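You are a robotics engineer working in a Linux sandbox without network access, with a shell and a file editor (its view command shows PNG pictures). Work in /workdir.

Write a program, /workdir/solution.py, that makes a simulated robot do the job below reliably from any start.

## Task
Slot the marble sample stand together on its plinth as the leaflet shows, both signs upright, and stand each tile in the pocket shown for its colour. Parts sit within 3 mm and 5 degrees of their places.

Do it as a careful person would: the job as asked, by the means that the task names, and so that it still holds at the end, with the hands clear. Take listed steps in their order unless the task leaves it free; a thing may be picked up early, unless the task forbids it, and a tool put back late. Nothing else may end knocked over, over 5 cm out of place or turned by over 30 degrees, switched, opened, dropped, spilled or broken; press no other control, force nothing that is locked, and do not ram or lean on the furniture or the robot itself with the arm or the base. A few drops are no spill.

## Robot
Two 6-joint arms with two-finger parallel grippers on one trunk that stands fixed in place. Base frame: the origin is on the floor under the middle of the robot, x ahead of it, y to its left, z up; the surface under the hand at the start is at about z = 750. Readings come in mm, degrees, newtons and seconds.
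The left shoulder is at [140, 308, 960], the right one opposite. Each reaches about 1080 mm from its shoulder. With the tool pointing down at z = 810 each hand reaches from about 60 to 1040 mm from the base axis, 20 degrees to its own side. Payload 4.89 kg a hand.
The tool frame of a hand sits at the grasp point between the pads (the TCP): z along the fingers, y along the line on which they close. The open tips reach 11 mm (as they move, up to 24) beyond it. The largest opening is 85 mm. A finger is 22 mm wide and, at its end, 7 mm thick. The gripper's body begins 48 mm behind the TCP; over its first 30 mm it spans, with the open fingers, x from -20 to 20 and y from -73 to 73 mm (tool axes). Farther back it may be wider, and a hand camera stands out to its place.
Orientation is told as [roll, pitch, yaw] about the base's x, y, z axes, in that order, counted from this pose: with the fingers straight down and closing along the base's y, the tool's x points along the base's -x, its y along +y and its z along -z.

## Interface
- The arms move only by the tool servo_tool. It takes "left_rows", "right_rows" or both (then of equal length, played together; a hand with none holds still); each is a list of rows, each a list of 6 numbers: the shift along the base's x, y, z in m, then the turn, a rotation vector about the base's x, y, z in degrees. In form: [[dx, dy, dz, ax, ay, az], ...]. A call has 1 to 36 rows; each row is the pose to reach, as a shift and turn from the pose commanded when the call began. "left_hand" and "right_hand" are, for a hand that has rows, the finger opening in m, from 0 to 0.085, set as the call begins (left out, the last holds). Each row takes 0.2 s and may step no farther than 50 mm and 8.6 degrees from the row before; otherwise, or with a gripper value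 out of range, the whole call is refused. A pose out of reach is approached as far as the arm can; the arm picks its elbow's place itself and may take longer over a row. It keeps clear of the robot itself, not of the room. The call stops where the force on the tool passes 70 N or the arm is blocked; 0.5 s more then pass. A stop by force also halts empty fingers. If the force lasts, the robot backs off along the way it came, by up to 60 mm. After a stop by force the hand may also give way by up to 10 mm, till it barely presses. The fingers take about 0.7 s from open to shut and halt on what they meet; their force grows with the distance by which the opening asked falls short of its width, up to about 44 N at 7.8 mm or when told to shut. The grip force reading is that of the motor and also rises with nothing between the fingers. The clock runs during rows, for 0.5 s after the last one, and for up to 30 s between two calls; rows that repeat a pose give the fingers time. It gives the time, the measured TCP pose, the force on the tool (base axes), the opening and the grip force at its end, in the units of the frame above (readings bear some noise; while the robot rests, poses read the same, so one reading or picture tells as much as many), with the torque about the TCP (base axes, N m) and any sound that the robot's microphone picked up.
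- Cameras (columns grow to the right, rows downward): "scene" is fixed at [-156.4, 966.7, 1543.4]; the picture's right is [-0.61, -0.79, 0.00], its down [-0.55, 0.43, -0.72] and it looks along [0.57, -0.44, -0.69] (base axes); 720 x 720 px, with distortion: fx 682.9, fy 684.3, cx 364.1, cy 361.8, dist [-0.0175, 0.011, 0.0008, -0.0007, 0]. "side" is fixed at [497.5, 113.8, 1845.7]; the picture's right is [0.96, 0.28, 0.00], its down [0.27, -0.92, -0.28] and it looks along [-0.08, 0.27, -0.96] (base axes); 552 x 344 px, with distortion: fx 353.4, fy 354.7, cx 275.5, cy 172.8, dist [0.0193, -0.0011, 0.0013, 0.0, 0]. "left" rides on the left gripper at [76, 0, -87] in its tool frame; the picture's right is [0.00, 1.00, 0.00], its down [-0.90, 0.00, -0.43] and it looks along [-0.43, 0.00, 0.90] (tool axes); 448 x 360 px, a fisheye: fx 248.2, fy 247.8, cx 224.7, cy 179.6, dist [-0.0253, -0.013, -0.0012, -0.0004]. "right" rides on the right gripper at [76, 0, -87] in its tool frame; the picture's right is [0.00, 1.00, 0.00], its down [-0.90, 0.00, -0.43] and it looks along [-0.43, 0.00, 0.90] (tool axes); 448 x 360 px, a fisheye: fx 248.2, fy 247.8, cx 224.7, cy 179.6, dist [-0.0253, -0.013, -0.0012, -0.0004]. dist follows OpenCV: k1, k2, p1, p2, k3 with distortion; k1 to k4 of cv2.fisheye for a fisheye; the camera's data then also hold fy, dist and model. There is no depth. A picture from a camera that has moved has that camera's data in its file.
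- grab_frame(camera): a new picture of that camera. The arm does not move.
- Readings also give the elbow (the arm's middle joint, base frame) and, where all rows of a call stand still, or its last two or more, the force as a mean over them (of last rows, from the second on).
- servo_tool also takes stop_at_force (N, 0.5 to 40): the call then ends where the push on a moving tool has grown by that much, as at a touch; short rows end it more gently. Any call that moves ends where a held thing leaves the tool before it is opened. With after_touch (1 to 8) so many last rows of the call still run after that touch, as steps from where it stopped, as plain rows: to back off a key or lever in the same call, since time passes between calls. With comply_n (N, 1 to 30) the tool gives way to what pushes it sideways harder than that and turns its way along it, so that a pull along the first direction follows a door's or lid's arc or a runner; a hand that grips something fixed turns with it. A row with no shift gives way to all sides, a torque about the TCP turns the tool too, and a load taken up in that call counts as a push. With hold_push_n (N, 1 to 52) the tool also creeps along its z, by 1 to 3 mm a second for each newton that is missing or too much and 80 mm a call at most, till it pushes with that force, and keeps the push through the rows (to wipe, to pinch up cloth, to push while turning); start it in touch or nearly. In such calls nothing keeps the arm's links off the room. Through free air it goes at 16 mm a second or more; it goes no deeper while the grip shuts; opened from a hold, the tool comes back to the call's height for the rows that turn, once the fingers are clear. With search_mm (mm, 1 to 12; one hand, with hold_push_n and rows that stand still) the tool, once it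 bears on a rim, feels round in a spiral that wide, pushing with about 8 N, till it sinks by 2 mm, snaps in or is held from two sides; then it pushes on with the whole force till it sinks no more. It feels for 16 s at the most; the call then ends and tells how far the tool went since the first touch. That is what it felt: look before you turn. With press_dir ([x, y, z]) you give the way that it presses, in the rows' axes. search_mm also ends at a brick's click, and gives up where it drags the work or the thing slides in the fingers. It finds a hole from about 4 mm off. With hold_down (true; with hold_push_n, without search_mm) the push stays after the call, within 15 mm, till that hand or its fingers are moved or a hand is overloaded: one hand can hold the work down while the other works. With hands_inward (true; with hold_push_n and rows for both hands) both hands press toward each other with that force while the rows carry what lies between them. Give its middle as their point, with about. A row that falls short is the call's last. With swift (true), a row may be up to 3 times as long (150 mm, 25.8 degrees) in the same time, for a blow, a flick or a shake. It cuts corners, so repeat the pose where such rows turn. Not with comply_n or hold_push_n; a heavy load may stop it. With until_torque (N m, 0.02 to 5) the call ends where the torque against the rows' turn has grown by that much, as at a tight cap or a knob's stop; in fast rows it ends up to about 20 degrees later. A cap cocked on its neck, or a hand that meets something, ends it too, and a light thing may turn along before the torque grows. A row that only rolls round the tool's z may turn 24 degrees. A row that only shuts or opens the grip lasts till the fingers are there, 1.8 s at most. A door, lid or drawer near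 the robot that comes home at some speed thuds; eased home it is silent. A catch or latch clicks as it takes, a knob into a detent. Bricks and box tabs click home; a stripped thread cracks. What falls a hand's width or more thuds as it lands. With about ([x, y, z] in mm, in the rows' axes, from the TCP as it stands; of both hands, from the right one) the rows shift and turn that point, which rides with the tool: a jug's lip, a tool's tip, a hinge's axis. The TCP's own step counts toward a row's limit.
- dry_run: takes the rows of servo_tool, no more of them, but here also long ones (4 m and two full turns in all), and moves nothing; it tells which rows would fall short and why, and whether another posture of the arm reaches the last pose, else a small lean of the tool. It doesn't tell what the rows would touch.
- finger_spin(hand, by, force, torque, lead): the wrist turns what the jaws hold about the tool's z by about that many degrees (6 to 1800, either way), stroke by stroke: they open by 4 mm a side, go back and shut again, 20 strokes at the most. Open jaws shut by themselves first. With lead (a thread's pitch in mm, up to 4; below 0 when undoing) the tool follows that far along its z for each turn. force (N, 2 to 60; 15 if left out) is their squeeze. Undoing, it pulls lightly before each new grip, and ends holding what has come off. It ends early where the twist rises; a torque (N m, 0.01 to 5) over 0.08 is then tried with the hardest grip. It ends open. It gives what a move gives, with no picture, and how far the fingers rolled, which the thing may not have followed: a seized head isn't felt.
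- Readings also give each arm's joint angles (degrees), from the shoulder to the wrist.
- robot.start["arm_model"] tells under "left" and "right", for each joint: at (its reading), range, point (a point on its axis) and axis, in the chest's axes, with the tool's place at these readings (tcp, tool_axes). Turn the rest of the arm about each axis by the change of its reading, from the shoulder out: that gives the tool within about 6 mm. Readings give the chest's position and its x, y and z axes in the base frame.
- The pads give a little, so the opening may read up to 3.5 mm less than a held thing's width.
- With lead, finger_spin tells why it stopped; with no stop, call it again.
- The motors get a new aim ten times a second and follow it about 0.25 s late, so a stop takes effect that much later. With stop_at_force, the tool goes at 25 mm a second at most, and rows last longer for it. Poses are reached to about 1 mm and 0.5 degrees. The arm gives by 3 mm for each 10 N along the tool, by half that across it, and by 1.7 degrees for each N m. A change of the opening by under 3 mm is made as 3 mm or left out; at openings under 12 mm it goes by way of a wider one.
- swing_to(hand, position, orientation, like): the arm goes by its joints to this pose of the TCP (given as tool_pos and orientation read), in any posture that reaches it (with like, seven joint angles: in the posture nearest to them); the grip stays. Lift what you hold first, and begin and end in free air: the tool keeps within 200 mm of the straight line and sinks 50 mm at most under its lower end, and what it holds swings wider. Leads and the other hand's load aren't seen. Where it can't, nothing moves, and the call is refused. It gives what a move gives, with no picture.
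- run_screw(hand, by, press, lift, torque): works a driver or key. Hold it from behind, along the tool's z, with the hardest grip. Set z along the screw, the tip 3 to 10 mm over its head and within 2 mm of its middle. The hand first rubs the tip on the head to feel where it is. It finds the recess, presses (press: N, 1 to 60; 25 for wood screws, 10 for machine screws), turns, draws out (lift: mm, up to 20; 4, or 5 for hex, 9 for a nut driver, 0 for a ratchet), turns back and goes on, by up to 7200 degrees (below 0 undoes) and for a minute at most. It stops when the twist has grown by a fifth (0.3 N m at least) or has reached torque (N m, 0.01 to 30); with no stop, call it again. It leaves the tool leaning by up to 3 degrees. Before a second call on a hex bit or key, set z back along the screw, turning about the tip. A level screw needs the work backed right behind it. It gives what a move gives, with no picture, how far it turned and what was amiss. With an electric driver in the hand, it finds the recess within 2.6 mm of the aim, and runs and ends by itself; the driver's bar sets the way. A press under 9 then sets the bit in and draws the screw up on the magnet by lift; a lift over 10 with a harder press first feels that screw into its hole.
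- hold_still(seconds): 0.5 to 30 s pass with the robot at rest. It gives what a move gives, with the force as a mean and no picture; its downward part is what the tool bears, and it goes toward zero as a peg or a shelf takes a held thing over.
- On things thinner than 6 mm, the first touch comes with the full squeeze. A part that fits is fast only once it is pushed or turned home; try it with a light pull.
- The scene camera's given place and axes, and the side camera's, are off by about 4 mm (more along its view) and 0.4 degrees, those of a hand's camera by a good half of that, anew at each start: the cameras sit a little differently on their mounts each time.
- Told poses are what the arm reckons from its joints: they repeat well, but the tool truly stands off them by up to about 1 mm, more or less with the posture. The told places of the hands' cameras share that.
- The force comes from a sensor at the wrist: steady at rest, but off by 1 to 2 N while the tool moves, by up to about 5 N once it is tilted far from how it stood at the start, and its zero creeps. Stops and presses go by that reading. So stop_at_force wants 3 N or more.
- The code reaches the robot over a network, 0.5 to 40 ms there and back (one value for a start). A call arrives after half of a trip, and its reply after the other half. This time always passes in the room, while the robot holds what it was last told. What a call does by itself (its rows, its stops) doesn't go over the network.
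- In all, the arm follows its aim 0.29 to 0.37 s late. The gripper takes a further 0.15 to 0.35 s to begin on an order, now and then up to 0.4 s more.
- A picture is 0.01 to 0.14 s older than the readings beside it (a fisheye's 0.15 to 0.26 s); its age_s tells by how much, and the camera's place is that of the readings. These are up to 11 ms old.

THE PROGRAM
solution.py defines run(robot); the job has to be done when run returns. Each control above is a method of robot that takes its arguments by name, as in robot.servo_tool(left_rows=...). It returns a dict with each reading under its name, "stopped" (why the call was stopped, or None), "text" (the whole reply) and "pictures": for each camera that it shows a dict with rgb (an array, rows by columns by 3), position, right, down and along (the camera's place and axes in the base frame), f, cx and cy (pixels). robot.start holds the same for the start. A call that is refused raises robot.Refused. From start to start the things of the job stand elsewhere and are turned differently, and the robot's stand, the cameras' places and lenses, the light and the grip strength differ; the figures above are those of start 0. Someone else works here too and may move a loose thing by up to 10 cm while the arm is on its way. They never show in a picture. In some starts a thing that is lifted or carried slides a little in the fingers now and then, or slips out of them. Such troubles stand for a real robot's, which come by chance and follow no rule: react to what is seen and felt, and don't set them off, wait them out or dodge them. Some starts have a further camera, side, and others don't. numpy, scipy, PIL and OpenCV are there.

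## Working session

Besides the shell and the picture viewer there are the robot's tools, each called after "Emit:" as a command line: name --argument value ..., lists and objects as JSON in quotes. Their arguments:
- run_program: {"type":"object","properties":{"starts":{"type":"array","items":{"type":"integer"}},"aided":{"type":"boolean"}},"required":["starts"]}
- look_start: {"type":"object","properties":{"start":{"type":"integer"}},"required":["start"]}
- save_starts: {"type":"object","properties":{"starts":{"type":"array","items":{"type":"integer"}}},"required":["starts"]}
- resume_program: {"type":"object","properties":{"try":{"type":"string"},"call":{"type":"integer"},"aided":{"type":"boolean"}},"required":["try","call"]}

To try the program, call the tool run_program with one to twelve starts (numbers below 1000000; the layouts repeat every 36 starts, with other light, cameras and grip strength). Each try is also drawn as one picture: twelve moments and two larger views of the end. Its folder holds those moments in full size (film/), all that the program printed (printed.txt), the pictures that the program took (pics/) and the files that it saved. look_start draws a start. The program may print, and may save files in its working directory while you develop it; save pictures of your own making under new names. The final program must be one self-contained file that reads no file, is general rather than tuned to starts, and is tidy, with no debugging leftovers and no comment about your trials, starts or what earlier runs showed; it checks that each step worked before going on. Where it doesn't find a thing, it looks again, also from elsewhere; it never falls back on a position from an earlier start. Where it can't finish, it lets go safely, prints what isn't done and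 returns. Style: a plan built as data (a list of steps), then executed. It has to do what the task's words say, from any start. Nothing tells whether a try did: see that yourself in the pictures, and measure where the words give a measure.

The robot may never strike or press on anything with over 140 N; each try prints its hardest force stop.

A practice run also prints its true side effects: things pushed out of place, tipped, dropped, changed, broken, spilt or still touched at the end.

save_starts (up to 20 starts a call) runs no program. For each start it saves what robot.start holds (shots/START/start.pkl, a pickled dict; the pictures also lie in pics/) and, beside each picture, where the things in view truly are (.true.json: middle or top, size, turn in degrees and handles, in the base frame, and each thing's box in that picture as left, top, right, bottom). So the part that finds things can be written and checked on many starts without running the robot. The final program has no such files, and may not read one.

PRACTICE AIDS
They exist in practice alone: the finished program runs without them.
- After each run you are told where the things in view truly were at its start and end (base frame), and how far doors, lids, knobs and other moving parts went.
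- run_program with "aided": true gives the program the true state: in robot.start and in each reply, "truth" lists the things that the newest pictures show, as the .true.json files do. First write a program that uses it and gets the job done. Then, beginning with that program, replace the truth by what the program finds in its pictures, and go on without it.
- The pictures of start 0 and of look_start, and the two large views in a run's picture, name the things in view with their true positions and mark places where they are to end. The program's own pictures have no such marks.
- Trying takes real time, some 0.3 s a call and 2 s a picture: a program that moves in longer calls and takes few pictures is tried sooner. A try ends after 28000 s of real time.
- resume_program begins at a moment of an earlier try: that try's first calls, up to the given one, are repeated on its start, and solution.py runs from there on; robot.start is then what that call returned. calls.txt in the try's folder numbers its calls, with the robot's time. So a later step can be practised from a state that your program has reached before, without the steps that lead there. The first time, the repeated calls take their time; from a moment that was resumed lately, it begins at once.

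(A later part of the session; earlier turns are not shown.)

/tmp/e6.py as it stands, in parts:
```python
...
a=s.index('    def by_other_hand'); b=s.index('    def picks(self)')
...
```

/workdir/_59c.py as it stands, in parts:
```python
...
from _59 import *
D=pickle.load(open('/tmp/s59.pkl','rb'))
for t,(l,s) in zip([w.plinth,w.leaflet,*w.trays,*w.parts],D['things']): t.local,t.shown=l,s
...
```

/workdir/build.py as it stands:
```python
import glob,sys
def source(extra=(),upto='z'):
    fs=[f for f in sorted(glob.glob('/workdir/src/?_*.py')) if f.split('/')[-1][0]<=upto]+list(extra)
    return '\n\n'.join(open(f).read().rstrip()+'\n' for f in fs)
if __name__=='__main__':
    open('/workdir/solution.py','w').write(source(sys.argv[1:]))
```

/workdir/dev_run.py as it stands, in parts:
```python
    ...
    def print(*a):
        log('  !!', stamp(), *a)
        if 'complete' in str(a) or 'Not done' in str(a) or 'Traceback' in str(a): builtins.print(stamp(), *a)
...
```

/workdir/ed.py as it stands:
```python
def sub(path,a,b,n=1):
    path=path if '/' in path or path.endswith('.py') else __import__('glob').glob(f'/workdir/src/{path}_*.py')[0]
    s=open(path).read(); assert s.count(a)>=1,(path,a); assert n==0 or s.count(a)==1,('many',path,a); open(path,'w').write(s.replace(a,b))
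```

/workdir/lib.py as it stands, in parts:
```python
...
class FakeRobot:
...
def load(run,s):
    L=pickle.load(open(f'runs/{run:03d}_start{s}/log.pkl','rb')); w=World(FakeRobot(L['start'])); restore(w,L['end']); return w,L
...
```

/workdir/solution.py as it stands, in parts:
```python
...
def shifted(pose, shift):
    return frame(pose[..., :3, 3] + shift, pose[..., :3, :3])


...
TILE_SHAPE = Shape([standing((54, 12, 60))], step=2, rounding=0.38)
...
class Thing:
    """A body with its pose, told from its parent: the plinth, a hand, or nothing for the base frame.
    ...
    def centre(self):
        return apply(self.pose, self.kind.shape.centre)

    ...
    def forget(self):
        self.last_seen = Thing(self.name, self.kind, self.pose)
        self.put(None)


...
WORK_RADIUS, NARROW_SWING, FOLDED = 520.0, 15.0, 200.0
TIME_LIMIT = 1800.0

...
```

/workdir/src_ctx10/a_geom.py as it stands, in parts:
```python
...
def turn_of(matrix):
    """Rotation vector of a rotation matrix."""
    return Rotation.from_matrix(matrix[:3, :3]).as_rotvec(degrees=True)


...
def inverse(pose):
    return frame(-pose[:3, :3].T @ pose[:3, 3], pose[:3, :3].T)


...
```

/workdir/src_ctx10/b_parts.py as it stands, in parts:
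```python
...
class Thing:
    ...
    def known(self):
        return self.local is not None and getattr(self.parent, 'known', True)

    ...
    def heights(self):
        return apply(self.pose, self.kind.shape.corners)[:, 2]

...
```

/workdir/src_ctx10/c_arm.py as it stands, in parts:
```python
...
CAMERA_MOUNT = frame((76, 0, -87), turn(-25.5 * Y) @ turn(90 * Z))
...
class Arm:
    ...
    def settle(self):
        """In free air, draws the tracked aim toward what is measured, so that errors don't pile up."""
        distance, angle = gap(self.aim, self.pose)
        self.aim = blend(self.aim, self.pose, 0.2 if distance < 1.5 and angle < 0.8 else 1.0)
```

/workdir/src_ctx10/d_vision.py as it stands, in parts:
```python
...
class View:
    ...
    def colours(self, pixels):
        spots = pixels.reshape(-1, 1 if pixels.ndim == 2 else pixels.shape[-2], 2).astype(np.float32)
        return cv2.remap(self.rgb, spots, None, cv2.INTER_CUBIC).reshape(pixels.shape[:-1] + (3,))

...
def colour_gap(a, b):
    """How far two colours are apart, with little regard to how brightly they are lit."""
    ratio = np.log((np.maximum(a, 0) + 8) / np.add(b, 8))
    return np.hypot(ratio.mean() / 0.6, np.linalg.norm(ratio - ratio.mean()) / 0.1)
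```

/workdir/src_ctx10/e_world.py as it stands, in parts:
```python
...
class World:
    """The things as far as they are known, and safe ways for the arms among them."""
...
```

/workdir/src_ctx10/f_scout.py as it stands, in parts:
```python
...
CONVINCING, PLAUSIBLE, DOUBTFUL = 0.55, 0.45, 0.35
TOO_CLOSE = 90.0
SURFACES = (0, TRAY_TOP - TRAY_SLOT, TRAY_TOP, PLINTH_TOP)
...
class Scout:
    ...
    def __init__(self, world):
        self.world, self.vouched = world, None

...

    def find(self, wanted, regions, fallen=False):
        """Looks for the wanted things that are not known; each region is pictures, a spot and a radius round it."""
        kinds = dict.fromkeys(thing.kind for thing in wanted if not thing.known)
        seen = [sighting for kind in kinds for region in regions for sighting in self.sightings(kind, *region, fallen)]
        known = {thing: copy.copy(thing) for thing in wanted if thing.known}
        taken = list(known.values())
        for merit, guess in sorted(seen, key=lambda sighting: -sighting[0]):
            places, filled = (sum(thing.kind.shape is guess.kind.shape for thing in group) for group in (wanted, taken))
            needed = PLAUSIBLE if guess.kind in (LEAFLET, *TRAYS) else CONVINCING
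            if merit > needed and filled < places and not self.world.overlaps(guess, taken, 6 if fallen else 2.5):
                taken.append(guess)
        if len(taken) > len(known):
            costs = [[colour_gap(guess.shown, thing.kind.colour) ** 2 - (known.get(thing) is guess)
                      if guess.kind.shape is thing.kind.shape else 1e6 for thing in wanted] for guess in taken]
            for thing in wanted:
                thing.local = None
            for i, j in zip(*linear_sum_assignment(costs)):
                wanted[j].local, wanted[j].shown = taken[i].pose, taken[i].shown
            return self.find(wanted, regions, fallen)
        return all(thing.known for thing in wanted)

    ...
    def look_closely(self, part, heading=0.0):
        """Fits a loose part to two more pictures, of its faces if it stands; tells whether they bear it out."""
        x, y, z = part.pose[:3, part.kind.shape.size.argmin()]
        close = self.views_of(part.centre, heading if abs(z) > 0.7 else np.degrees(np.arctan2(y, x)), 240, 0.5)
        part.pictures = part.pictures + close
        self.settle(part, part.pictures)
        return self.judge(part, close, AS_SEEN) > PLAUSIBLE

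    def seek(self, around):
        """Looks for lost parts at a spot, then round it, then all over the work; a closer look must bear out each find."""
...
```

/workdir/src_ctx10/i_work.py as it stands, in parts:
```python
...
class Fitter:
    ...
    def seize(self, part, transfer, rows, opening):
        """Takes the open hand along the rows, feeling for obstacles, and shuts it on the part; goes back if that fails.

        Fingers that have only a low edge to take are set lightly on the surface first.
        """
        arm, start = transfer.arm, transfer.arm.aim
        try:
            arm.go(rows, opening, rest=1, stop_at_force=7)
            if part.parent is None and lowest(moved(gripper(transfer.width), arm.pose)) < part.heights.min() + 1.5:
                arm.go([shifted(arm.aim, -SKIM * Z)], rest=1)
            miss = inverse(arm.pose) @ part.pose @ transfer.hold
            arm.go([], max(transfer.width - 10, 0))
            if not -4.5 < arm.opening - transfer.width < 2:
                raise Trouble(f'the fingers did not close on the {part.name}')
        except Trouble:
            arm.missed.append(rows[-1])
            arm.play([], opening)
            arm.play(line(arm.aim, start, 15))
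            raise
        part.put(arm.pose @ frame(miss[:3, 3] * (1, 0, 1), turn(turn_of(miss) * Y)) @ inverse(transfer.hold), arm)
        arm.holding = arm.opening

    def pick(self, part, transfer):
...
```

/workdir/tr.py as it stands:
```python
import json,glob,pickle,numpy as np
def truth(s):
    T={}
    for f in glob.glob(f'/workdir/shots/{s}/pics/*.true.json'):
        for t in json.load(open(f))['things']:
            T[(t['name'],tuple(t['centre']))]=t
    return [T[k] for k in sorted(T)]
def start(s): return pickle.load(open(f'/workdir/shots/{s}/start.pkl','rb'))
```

```bash
cd /workdir; cat > _e.py <<'E'
from ed import sub
f='src/f_scout.py'
sub(f,"self.world, self.vouched = world, None","self.world, self.vouched, self.named = world, None, False")
sub(f,'''    def find(self, wanted, regions, fallen=False):''','''    def misfit(self, guess, thing, known):
        """How badly a sighting suits a thing; light can deceive, so once all are named, places count above colours."""
        if guess.kind.shape is not thing.kind.shape:
            return 1e6
        unmoved = thing.last_seen is not None and np.linalg.norm(thing.last_seen.centre - guess.centre) < UNMOVED
        claim = (known.get(thing) is guess) + 2 * unmoved
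        return colour_gap(guess.shown, thing.kind.colour) ** 2 - claim * (1000 if self.named else 1)

    def find(self, wanted, regions, fallen=False):''')
sub(f,'''            costs = [[colour_gap(guess.shown, thing.kind.colour) ** 2 - (known.get(thing) is guess)
                      if guess.kind.shape is thing.kind.shape else 1e6 for thing in wanted] for guess in taken]
''','''            costs = [[self.misfit(guess, thing, known) for thing in wanted] for guess in taken]
''')
sub(f,"TOO_CLOSE = 90.0","TOO_CLOSE, UNMOVED = 90.0, 8.0")
sub(f,'''            self.settle(part, part.pictures)

    def read_leaflet''','''            self.settle(part, part.pictures)
        self.named = world.surveyed

    def read_leaflet''')
sub('src/i_work.py',"        arm.holding = arm.opening\n","        arm.holding, part.last_seen = arm.opening, None\n")
E
python _e.py; diff -r src_ctx10 src | head -60; cat dev_log.py | head -70; cat dev_run.py; sed -n '/^class View/,/def project/p' src/d_vision.py; sed -n '/def settle/,/^$/p' src/c_arm.py
```

```text
diff -r src_ctx10/f_scout.py src/f_scout.py
13c13
< TOO_CLOSE = 90.0
---
> TOO_CLOSE, UNMOVED = 90.0, 8.0
39c39
<         self.world, self.vouched = world, None
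---
>         self.world, self.vouched, self.named = world, None, False
90a91,98
>     def misfit(self, guess, thing, known):
>         """How badly a sighting suits a thing; light can deceive, so once all are named, places count above colours."""
>         if guess.kind.shape is not thing.kind.shape:
>             return 1e6
>         unmoved = thing.last_seen is not None and np.linalg.norm(thing.last_seen.centre - guess.centre) < UNMOVED
>         claim = (known.get(thing) is guess) + 2 * unmoved
>         return colour_gap(guess.shown, thing.kind.colour) ** 2 - claim * (1000 if self.named else 1)
> 
103,104c111
<             costs = [[colour_gap(guess.shown, thing.kind.colour) ** 2 - (known.get(thing) is guess)
<                       if guess.kind.shape is thing.kind.shape else 1e6 for thing in wanted] for guess in taken]
---
>             costs = [[self.misfit(guess, thing, known) for thing in wanted] for guess in taken]
289a297
>         self.named = world.surveyed
diff -r src_ctx10/i_work.py src/i_work.py
87c87
<         arm.holding = arm.opening
---
>         arm.holding, part.last_seen = arm.opening, None
import pickle, time
LOG = dict(views=[], notes=[])
def instrument(robot):
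    """keeps every picture with the world's state, and the robot's time"""
    robot.now = 0.0
    servo = robot.servo_tool
    def servo2(**k):
        r = servo(**k); robot.now = r.get('time', 0); robot.last = r; robot.ncalls += 1
        if r['stopped']: LOG['notes'].append(f'   [{robot.now:.0f}s #{robot.ncalls}] stopped: {r["stopped"]}')
        return r
    robot.ncalls = 0
    robot.servo_tool = servo2
    def look(self, arm):
        r = robot.grab_frame(camera=arm.name); p = r['pictures'][arm.name]; robot.ncalls += 1
        LOG['views'].append(dict(hand=arm.name, pose=arm.pose, opening=arm.opening, pic=p, t=robot.now, call=robot.ncalls, state=snapshot(self), truth=r.get('truth')))
        v = View(p, arm); v.number = len(LOG['views']) - 1
        return v
    World.look = look
def snapshot(w):
    every = [w.plinth, w.leaflet, *w.trays, *w.parts]
    return dict(things=[(None if t.local is None else t.local.copy(), None if t.parent is None else t.parent.name) for t in every],
                arms=[(a.camera.local.copy(), a.balance.copy(), a.calibrated, a.pose.copy(), a.aim.copy(), a.opening) for a in w.arms])
def dump(robot, w):
    LOG['end'] = snapshot(w); LOG['start'] = robot.start
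    pickle.dump(LOG, open('log.pkl', 'wb'))
def spy(cls, name, after):
    old = getattr(cls, name)
    def new(self, *a, **k):
        r = old(self, *a, **k); after(self, r, *a, **k); return r
    setattr(cls, name, new)
def f1(v): return '(' + ' '.join(f'{x:.1f}' for x in np.ravel(v)) + ')'
def dp(a, b):
    d = inverse(a) @ b; return f1(d[:3, 3]) + f1(turn_of(d))
def log(*a): LOG['notes'].append(' '.join(map(str, a)))
def true_error(part):
    T = LOG['views'][-1]['truth']
    key = {'brass plate': 'plate', 'header sign': 'header'}.get(part.name, part.name.split()[0])
    T = [t for t in T or [] if key in t['name']]
    if not T or not part.known: return ''
    t = min(T, key=lambda t: np.linalg.norm(part.centre - t['centre']))
    return 'ERR' + f1((part.centre - t['centre']) @ part.pose[:3, :3]) + f't{t.get("tilt")}/{angle_between(np.abs(part.pose[2, :3]).max() * Z, Z):.0f}'
def watch(robot):
    def stamp(): return f'[{robot.now:.0f}s #{robot.ncalls} v{len(LOG["views"]) - 1}]'
    global print
    import builtins
    def print(*a):
        log('  !!', stamp(), *a)
        if 'complete' in str(a) or 'Not done' in str(a) or 'Traceback' in str(a): builtins.print(stamp(), *a)
    oi = World.__init__
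    def init(self, r): oi(self, r); LOG['world'] = self
    World.__init__ = init
    def chosen(self, r, step):
        part, t = r
        log(stamp(), step.label + ('' if part.kind is step.kind else ' <' + part.name + '>'), t.arm.name[0], 'final' if t.final else 'HAND' if t.onward else 'STAGE', f'c{t.cost:.1f} w{t.width:.0f} drop{t.drop} tip', f1(apply(t.hold, (0, 0, tip_reach(t.width)))), 'way', f1(t.hold[:3, 2]))
        self.cur = step
    spy(Fitter, 'choose', chosen)
    of = Fitter.fit
    def fit(self, step):
        w = self.world; LOG['steps'].append(dict(call=robot.ncalls, label=step.label, state=snapshot(w), fitted=[w.parts.index(p) for p in LOG['order']]))
        self.cur = step; of(self, step); LOG['order'].append(step.part)
    Fitter.fit = fit
    spy(Scout, 'read_leaflet', lambda self, r: (LOG.update(colours=r), log(stamp(), 'surveyed', [t.name for t in (*self.world.trays, *self.world.parts) if not t.known])))
    spy(Scout, 'seek', lambda self, r, around: log('  ', stamp(), 'seek', [p.name for p in (*self.world.trays, *self.world.parts) if not p.known]))
    oj = Scout.judge
    def judge(self, *a): r = oj(self, *a); self.merits = getattr(self, 'merits', [])[-12:] + [r]; return r
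    Scout.judge = judge
    oc = Scout.confirm
    def confirm(self, part, views):
        before = part.pose
        try: oc(self, part, views)
        finally:
            if part.known: log('  ', stamp(), f'confirm {self.merits[-1]:.2f}', dp(before, part.pose), f'z{part.heights.min() - 750:.1f} tilt{angle_between(np.abs(part.pose[2, :3]).max() * Z, Z):.1f}', true_error(part))
            else: log('  ', stamp(), f'confirm {self.merits[-1]:.2f} gone')
    Scout.confirm = confirm
    spy(Fitter, 'pick', lambda self, r, part, t: log('  ', stamp(), f'held w{t.arm.opening:.1f} F', f1(t.arm.force)))
    oh = Scout.follow_held
    def follow_held(self, view, part):
        a = part.local; e = true_error(part); r = oh(self, view, part); d = part.local @ inverse(a)
        log('  ', stamp(), f'in hand {r:.2f}', f1(d[:3, 3]) + f1(turn_of(d)), e if max(gap(d, np.eye(4))) > 1 else '', true_error(part)); return r
    Scout.follow_held = follow_held
    ofs = Scout.fit_stand
    def fit_stand(self, views, pose):
        r = ofs(self, views, pose); log('        ', stamp(), f'stand {r:.2f}', dp(pose, self.world.plinth.pose)); return r
    Scout.fit_stand = fit_stand
    def res(self, r, arm, unloaded, points):
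        part = self.world.held(arm); g = self.goal(self.cur)
        log('     ', stamp(), f'give {r:.1f} F', f1(arm.force - unloaded[0]), 'M', f1(10 * (arm.moment - unloaded[1])), 'at', f1(apply(inverse(g) @ part.pose, self.cur.points) - self.cur.points))
    spy(Fitter, 'resisted', res)
    def checked(self, r, step, views):
        n = 1 + 3 * len(step.rims); part = step.part
        log('  ', stamp(), f'seat {step.label} {r} {self.merits[-n]:.2f}/{max(self.merits[-n:]):.2f}', dp(self.world.plinth.pose @ step.place, part.pose), true_error(part))
    spy(Scout, 'check_seat', checked)
    ogo = Arm.go
    def go(self, poses, opening=None, *a, **k):
        ogo(self, poses, opening, *a, **k)
        if opening is not None and not len(poses): log('     ', stamp(), f'grip {opening:.1f}->{self.opening:.1f} F', f1(self.force), 'lag', f1(self.pose[:3, 3] - self.aim[:3, 3]))
    Arm.go = go
    spy(Fitter, 'hand_over', lambda self, r, part, t: log('  ', stamp(), f'handed w{t.onward.arm.opening:.1f} F', f1(t.onward.arm.force)))
    ors = Scout.read_sign
    def read_sign(self, sign):
        a = sign.pose; ors(self, sign); log('  ', stamp(), 'read_sign', dp(a, sign.pose))
    Scout.read_sign = read_sign
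    if 'sabotage' in globals(): sabotage(robot)
real_run = run
def run(robot):
    instrument(robot); watch(robot); LOG['steps'], LOG['order'] = [], []
    try: real_run(robot)
    except Exception:
        import traceback; print(traceback.format_exc()[-700:])
    finally:
        w = LOG.pop('world'); LOG.pop('order'); dump(robot, w); open('notes.txt', 'w').write('\n'.join(LOG['notes']) + '\n')
class View:
    """A picture with its lens and, for a hand's camera, the pose and shape of the hand."""

    def __init__(self, picture, arm=None):
        self.rgb = picture['rgb'] * np.float32(arm.balance if arm else 1)
        self.focal = np.array([picture['f'], picture.get('fy', picture['f'])], np.float32)
        self.middle = np.array([picture['cx'], picture['cy']], np.float32)
        self.distortion = [float(k) for k in picture.get('dist', [0] * 5)]
        self.fisheye = picture.get('model') == 'fisheye'
        if arm:
            self.tool, self.camera = arm.pose, arm.camera
            self.fingers = moved(gripper(round(arm.opening + 1.5), 0)[:-2], arm.pose)
        else:
            axes = Rotation.from_matrix(np.transpose([picture[k] for k in ('right', 'down', 'along')])).as_matrix()
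            self.tool, self.camera = frame(picture['position'], axes), Thing('camera', local=np.eye(4))
            self.fingers = np.zeros((0, 5, 3))

    @property
    def pose(self):
        return self.tool @ self.camera.local

    @property
    def eye(self):
        return self.pose[:3, 3]

    def bent(self, angle):
        a, k = angle * angle, self.distortion
        return angle * (1 + a * (k[0] + a * (k[1] + a * (k[2] + a * k[3]))))

    def distorted(self, x, y):
        r, k = x * x + y * y, self.distortion
        scale = 1 + r * (k[0] + r * (k[1] + r * k[4]))
        return (x * scale + 2 * k[2] * x * y + k[3] * (r + 2 * x * x),
                y * scale + 2 * k[3] * x * y + k[2] * (r + 2 * y * y))

    def project(self, points):
    def settle(self):
        """In free air, draws the tracked aim toward what is measured, so that errors don't pile up."""
        distance, angle = gap(self.aim, self.pose)
        self.aim = blend(self.aim, self.pose, 0.2 if distance < 1.5 and angle < 0.8 else 1.0)
```

```bash
cd /workdir; grep -n "^33[0-9] \|^34[0-2] " runs/032_start59/calls.txt | tail -3; python build.py dev_log.py dev_run.py; sed -i 's/^TIME_LIMIT = 1800.0/TIME_LIMIT = 300.0/' solution.py; grep -n "^TIME_LIMIT" solution.py
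```

```text
340:340 682.7 s grab_frame
341:341 686.2 s servo_tool
342:342 689.1 s servo_tool
976:TIME_LIMIT = 300.0
```

Emit:
run_program --starts '[59]'

```text
start 59: the program ran to its end; ended at 319 s after 145 calls; force stops 0; side effects: none; picture: runs/034_start59/film.png
truly, at the start (base frame, mm): slate plinth middle [812.0, -55.0, 760.0], turned -136.0 degrees; stepped side middle [1098.0, 249.0, 829.0], turned -132.0 degrees; stepped side middle [531.0, -329.0, 829.0], turned -134.0 degrees; sample rail middle [898.0, 294.0, 774.0], turned -132.0 degrees; white marble tile middle [678.0, -228.0, 784.0], turned -134.0 degrees; pink marble tile middle [1004.0, 226.0, 784.0], turned -132.0 degrees; yellow marble tile middle [569.0, -254.0, 784.0], turned -134.0 degrees; sample rail middle [940.0, 256.0, 774.0], turned -132.0 degrees; red marble tile middle [993.0, 108.0, 784.0], turned -132.0 degrees; green marble tile middle [592.0, -144.0, 784.0], turned -134.0 degrees; blue marble tile middle [1056.0, 179.0, 784.0], turned -132.0 degrees; sample rail middle [436.0, -178.0, 774.0], turned 48.0 degrees; orange marble tile middle [612.0, -296.0, 784.0], turned -134.0 degrees; purple marble tile middle [635.0, -186.0, 784.0], turned -134.0 degrees; black marble tile middle [940.0, 155.0, 784.0], turned -132.0 degrees; header sign middle [672.0, -327.0, 779.0], turned -134.0 degrees
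truly, at the end (base frame, mm): slate plinth middle [812.0, -55.0, 760.0], turned -136.0 degrees; stepped side middle [1181.0, 173.0, 824.0], turned -132.0 degrees; stepped side middle [894.0, 16.0, 833.0], turned -136.0 degrees; sample rail middle [898.0, 294.0, 774.0], turned -132.0 degrees; white marble tile middle [678.0, -228.0, 784.0], turned -134.0 degrees; pink marble tile middle [1004.0, 226.0, 784.0], turned -132.0 degrees; yellow marble tile middle [569.0, -254.0, 784.0], turned -134.0 degrees; sample rail middle [940.0, 256.0, 774.0], turned -132.0 degrees; red marble tile middle [993.0, 108.0, 784.0], turned -132.0 degrees; green marble tile middle [592.0, -144.0, 784.0], turned -134.0 degrees; blue marble tile middle [1056.0, 179.0, 784.0], turned -132.0 degrees; sample rail middle [436.0, -178.0, 774.0], turned 48.0 degrees; orange marble tile middle [612.0, -296.0, 784.0], turned -134.0 degrees; purple marble tile middle [635.0, -186.0, 784.0], turned -134.0 degrees; black marble tile middle [940.0, 155.0, 784.0], turned -132.0 degrees; header sign middle [672.0, -327.0, 779.0], turned -134.0 degrees
[319s #145 v54] Not done: the right side, the front rail, the middle rail, the back rail, the header sign, the orange tile, the black tile, the purple tile, the red tile, the blue tile, the green tile, the white tile, the yellow tile, the pink tile
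```

```bash
cd /workdir; python build.py; grep -v "give\|stand 0\|grip " runs/034_start59/notes.txt | cut -c1-170 | head -70; cat > _q.py <<'E'
from lib import *
L=pickle.load(open('runs/034_start59/log.pkl','rb'))
st=L['steps'][0]['state']
print([(inverse(CAMERA_MOUNT)@a[0])[:3,3] for a in st['arms']],[turn_of(inverse(CAMERA_MOUNT)@a[0]) for a in st['arms']])
w=World(FakeRobot(L['start']))
for t,(l,p) in zip([w.plinth,w.leaflet,*w.trays,*w.parts],st['things']):
    t.local=l
    if l is not None: print(t.name,t.centre,t.heights.min().round(1))
E
python _q.py
```

```text
[104s #37 v12] surveyed []
[104s #37 v12] the brass plate r final c0.9 w5 drop0 tip (0.0 -0.0 13.0) way (0.0 0.0 -1.0)
   [110s #40 v13] confirm 0.72 (-0.7 0.9 0.0)(-0.0 0.0 -0.1) z4.0 tilt0.0 
   [113s #42 v14] confirm 0.64 (-0.2 -0.8 -0.0)(0.0 -0.0 0.3) z4.0 tilt0.0 
   [118s #45 v14] held w4.8 F (0.3 -0.7 -1.0)
   [122s #47 v15] in hand 0.75 (-0.2 0.1 -0.0)(-0.0 0.0 -0.0)  
   [124s #49 v16] in hand 0.79 (-0.1 0.2 -0.0)(-0.1 -0.0 0.2)  
   [129s #53 v17] in hand 0.72 (0.0 -0.0 0.0)(0.0 0.0 -0.0)  
   [136s #57 v18] seat the brass plate True 0.77/0.77 (0.1 -0.0 -0.0)(0.0 0.0 -0.0) 
[136s #57 v18] the left side r final c4.2 w10 drop0 tip (-0.0 0.0 30.0) way (-0.0 0.7 -0.7)
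   [141s #59 v19] confirm 0.77 (-0.3 -0.2 0.2)(0.0 0.0 -0.1) z4.1 tilt0.0 
   [143s #61 v20] confirm 0.80 (0.2 -0.0 0.1)(-0.0 -0.0 -0.0) z4.2 tilt0.0 
   [153s #64 v20] held w10.0 F (1.6 0.2 -0.1)
   [157s #66 v21] in hand 0.78 (-0.0 0.3 -0.2)(-0.0 -0.1 -0.2)  
   [160s #68 v22] in hand 0.74 (0.0 0.1 -0.1)(0.0 -0.0 0.1)  
   [165s #72 v23] in hand 0.72 (-0.0 0.0 0.1)(-0.0 0.1 0.0)  
   [175s #76 v24] seat the left side True 0.81/0.81 (-0.3 -0.2 0.0)(0.0 -0.0 -0.0) 
[175s #76 v24] the right side l final c7.1 w10 drop0 tip (0.0 -10.0 28.0) way (-0.0 0.8 -0.6)
   [184s #80 v25] confirm 0.73 (-0.9 -1.0 -0.1)(0.0 0.0 -0.2) z3.8 tilt0.0 
   [187s #82 v26] confirm 0.76 (0.2 0.1 -0.2)(0.0 -0.0 0.0) z3.6 tilt0.0 
   [197s #85 v26] held w10.0 F (-1.1 -2.0 -2.0)
   [198s #86] stopped: stopped in row 4 (left hand): the held thing left the tool; the commanded pose is now the measured one
  !! [198s #86 v26] the right side: the left arm was stopped: stopped in row 4 (left hand): the held thing left the tool; the commanded pose is now the measured one
   [277s #127 v46] seek ['side']
  !! [277s #127 v46] the right side: no way is found to take the right side
   [313s #143 v54] seek ['side']
  !! [313s #143 v54] the right side: no way is found to take the right side
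  !! [313s #143 v54] the right side could not be fitted
  !! [319s #145 v54] Not done: the right side, the front rail, the middle rail, the back rail, the header sign, the orange tile, the black tile, the purple tile, the red 
[array([ 0.92, -1.54,  0.43]), array([-0.47, -2.23,  8.72])] [array([0.1 , 0.22, 0.21]), array([-0.  ,  0.  ,  0.05])]
plinth [812.25 -55.69 759.97] 749.9
leaflet [1021.92 -181.19  886.19] 755.9
tray [ 578.14 -235.5   755.59] 749.6
tray [989.26 211.57 757.31] 751.2
brass plate [ 510.86 -219.54  767.03] 754.0
header sign [ 670.95 -327.27  778.98] 754.0
side [ 529.99 -328.77  828.91] 753.9
side [1100.28  248.63  828.91] 753.9
rail [941.15 256.44 775.77] 763.3
rail [898.67 294.57 775.75] 763.2
rail [ 435.64 -177.87  774.42] 761.9
white tile [ 677.96 -228.09  784.03] 754.0
pink tile [1005.9   225.85  783.96] 754.0
yellow tile [ 568.36 -254.29  784.06] 754.1
red tile [993.19 108.33 783.98] 754.0
green tile [ 591.5  -143.67  784.03] 754.0
blue tile [1056.83  178.74  783.96] 754.0
orange tile [ 611.63 -296.3   783.94] 753.9
purple tile [ 635.04 -186.12  784.16] 754.2
black tile [941.21 155.07 784.03] 754.0
```

```bash
cd /workdir; cat > _59d.py <<'E'
import sys; sys.argv[1:]=['032_start59']
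from _59 import *
D=pickle.load(open('/tmp/s59.pkl','rb'))
for t,(l,s) in zip([w.plinth,w.leaflet,*w.trays,*w.parts],D['things']): t.local,t.shown=l,s
P={t.name[:-5]:t for t in w.parts}
def brief(): print('   ',[(t.name[:-5],t.known and tuple(t.centre[:2].round().astype(int).tolist())) for t in w.parts[7:]],flush=True)
poses={n:t.pose for n,t in P.items()}; shown={n:t.shown for n,t in P.items()}
def trial(named,lost,seen):
    sc.named=named
    for n,t in P.items():
        if t.kind.shape is TILE_SHAPE: t.local,t.shown,t.last_seen=poses[n],shown[n],None
    for n,up in lost: P[n].local=shifted(poses[n],up*Z); P[n].forget()
    for batch in seen:
        def sightings(kind,*a):
            return [(0.7,Thing('guess',kind,poses[n],shown=np.array(c,float))) for n,c in batch]
        sc.sightings=sightings; sc.find(w.parts[7:],[([],None,0)],True)
    print(named,all(t.known and np.allclose(t.pose,poses[t.name[:-5]]) for t in w.parts[7:]))
for named in (False,True):
    trial(named,[('orange',40)],[[('orange',(247,211,130))]])
    trial(named,[('orange',40),('yellow',0)],[[('orange',(247,211,130))],[('yellow',(150,118,34))]])
    trial(named,[('pink',0),('white',0),('black',0)],[[('pink',(250,240,225)),('black',(89,90,77))],[('white',(120,110,95))]])
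E
python _59d.py; python build.py; grep -n "^TIME_LIMIT\|LOG\|pickle\|open(" solution.py; awk 'length>120' solution.py | wc -l; diff /tmp/solution_final_v1.py solution.py | wc -l; cp solution.py /tmp/solution_final_v2.py
```

```text
False False
False False
False True
True True
True True
True True
976:TIME_LIMIT = 1800.0
11
28
```

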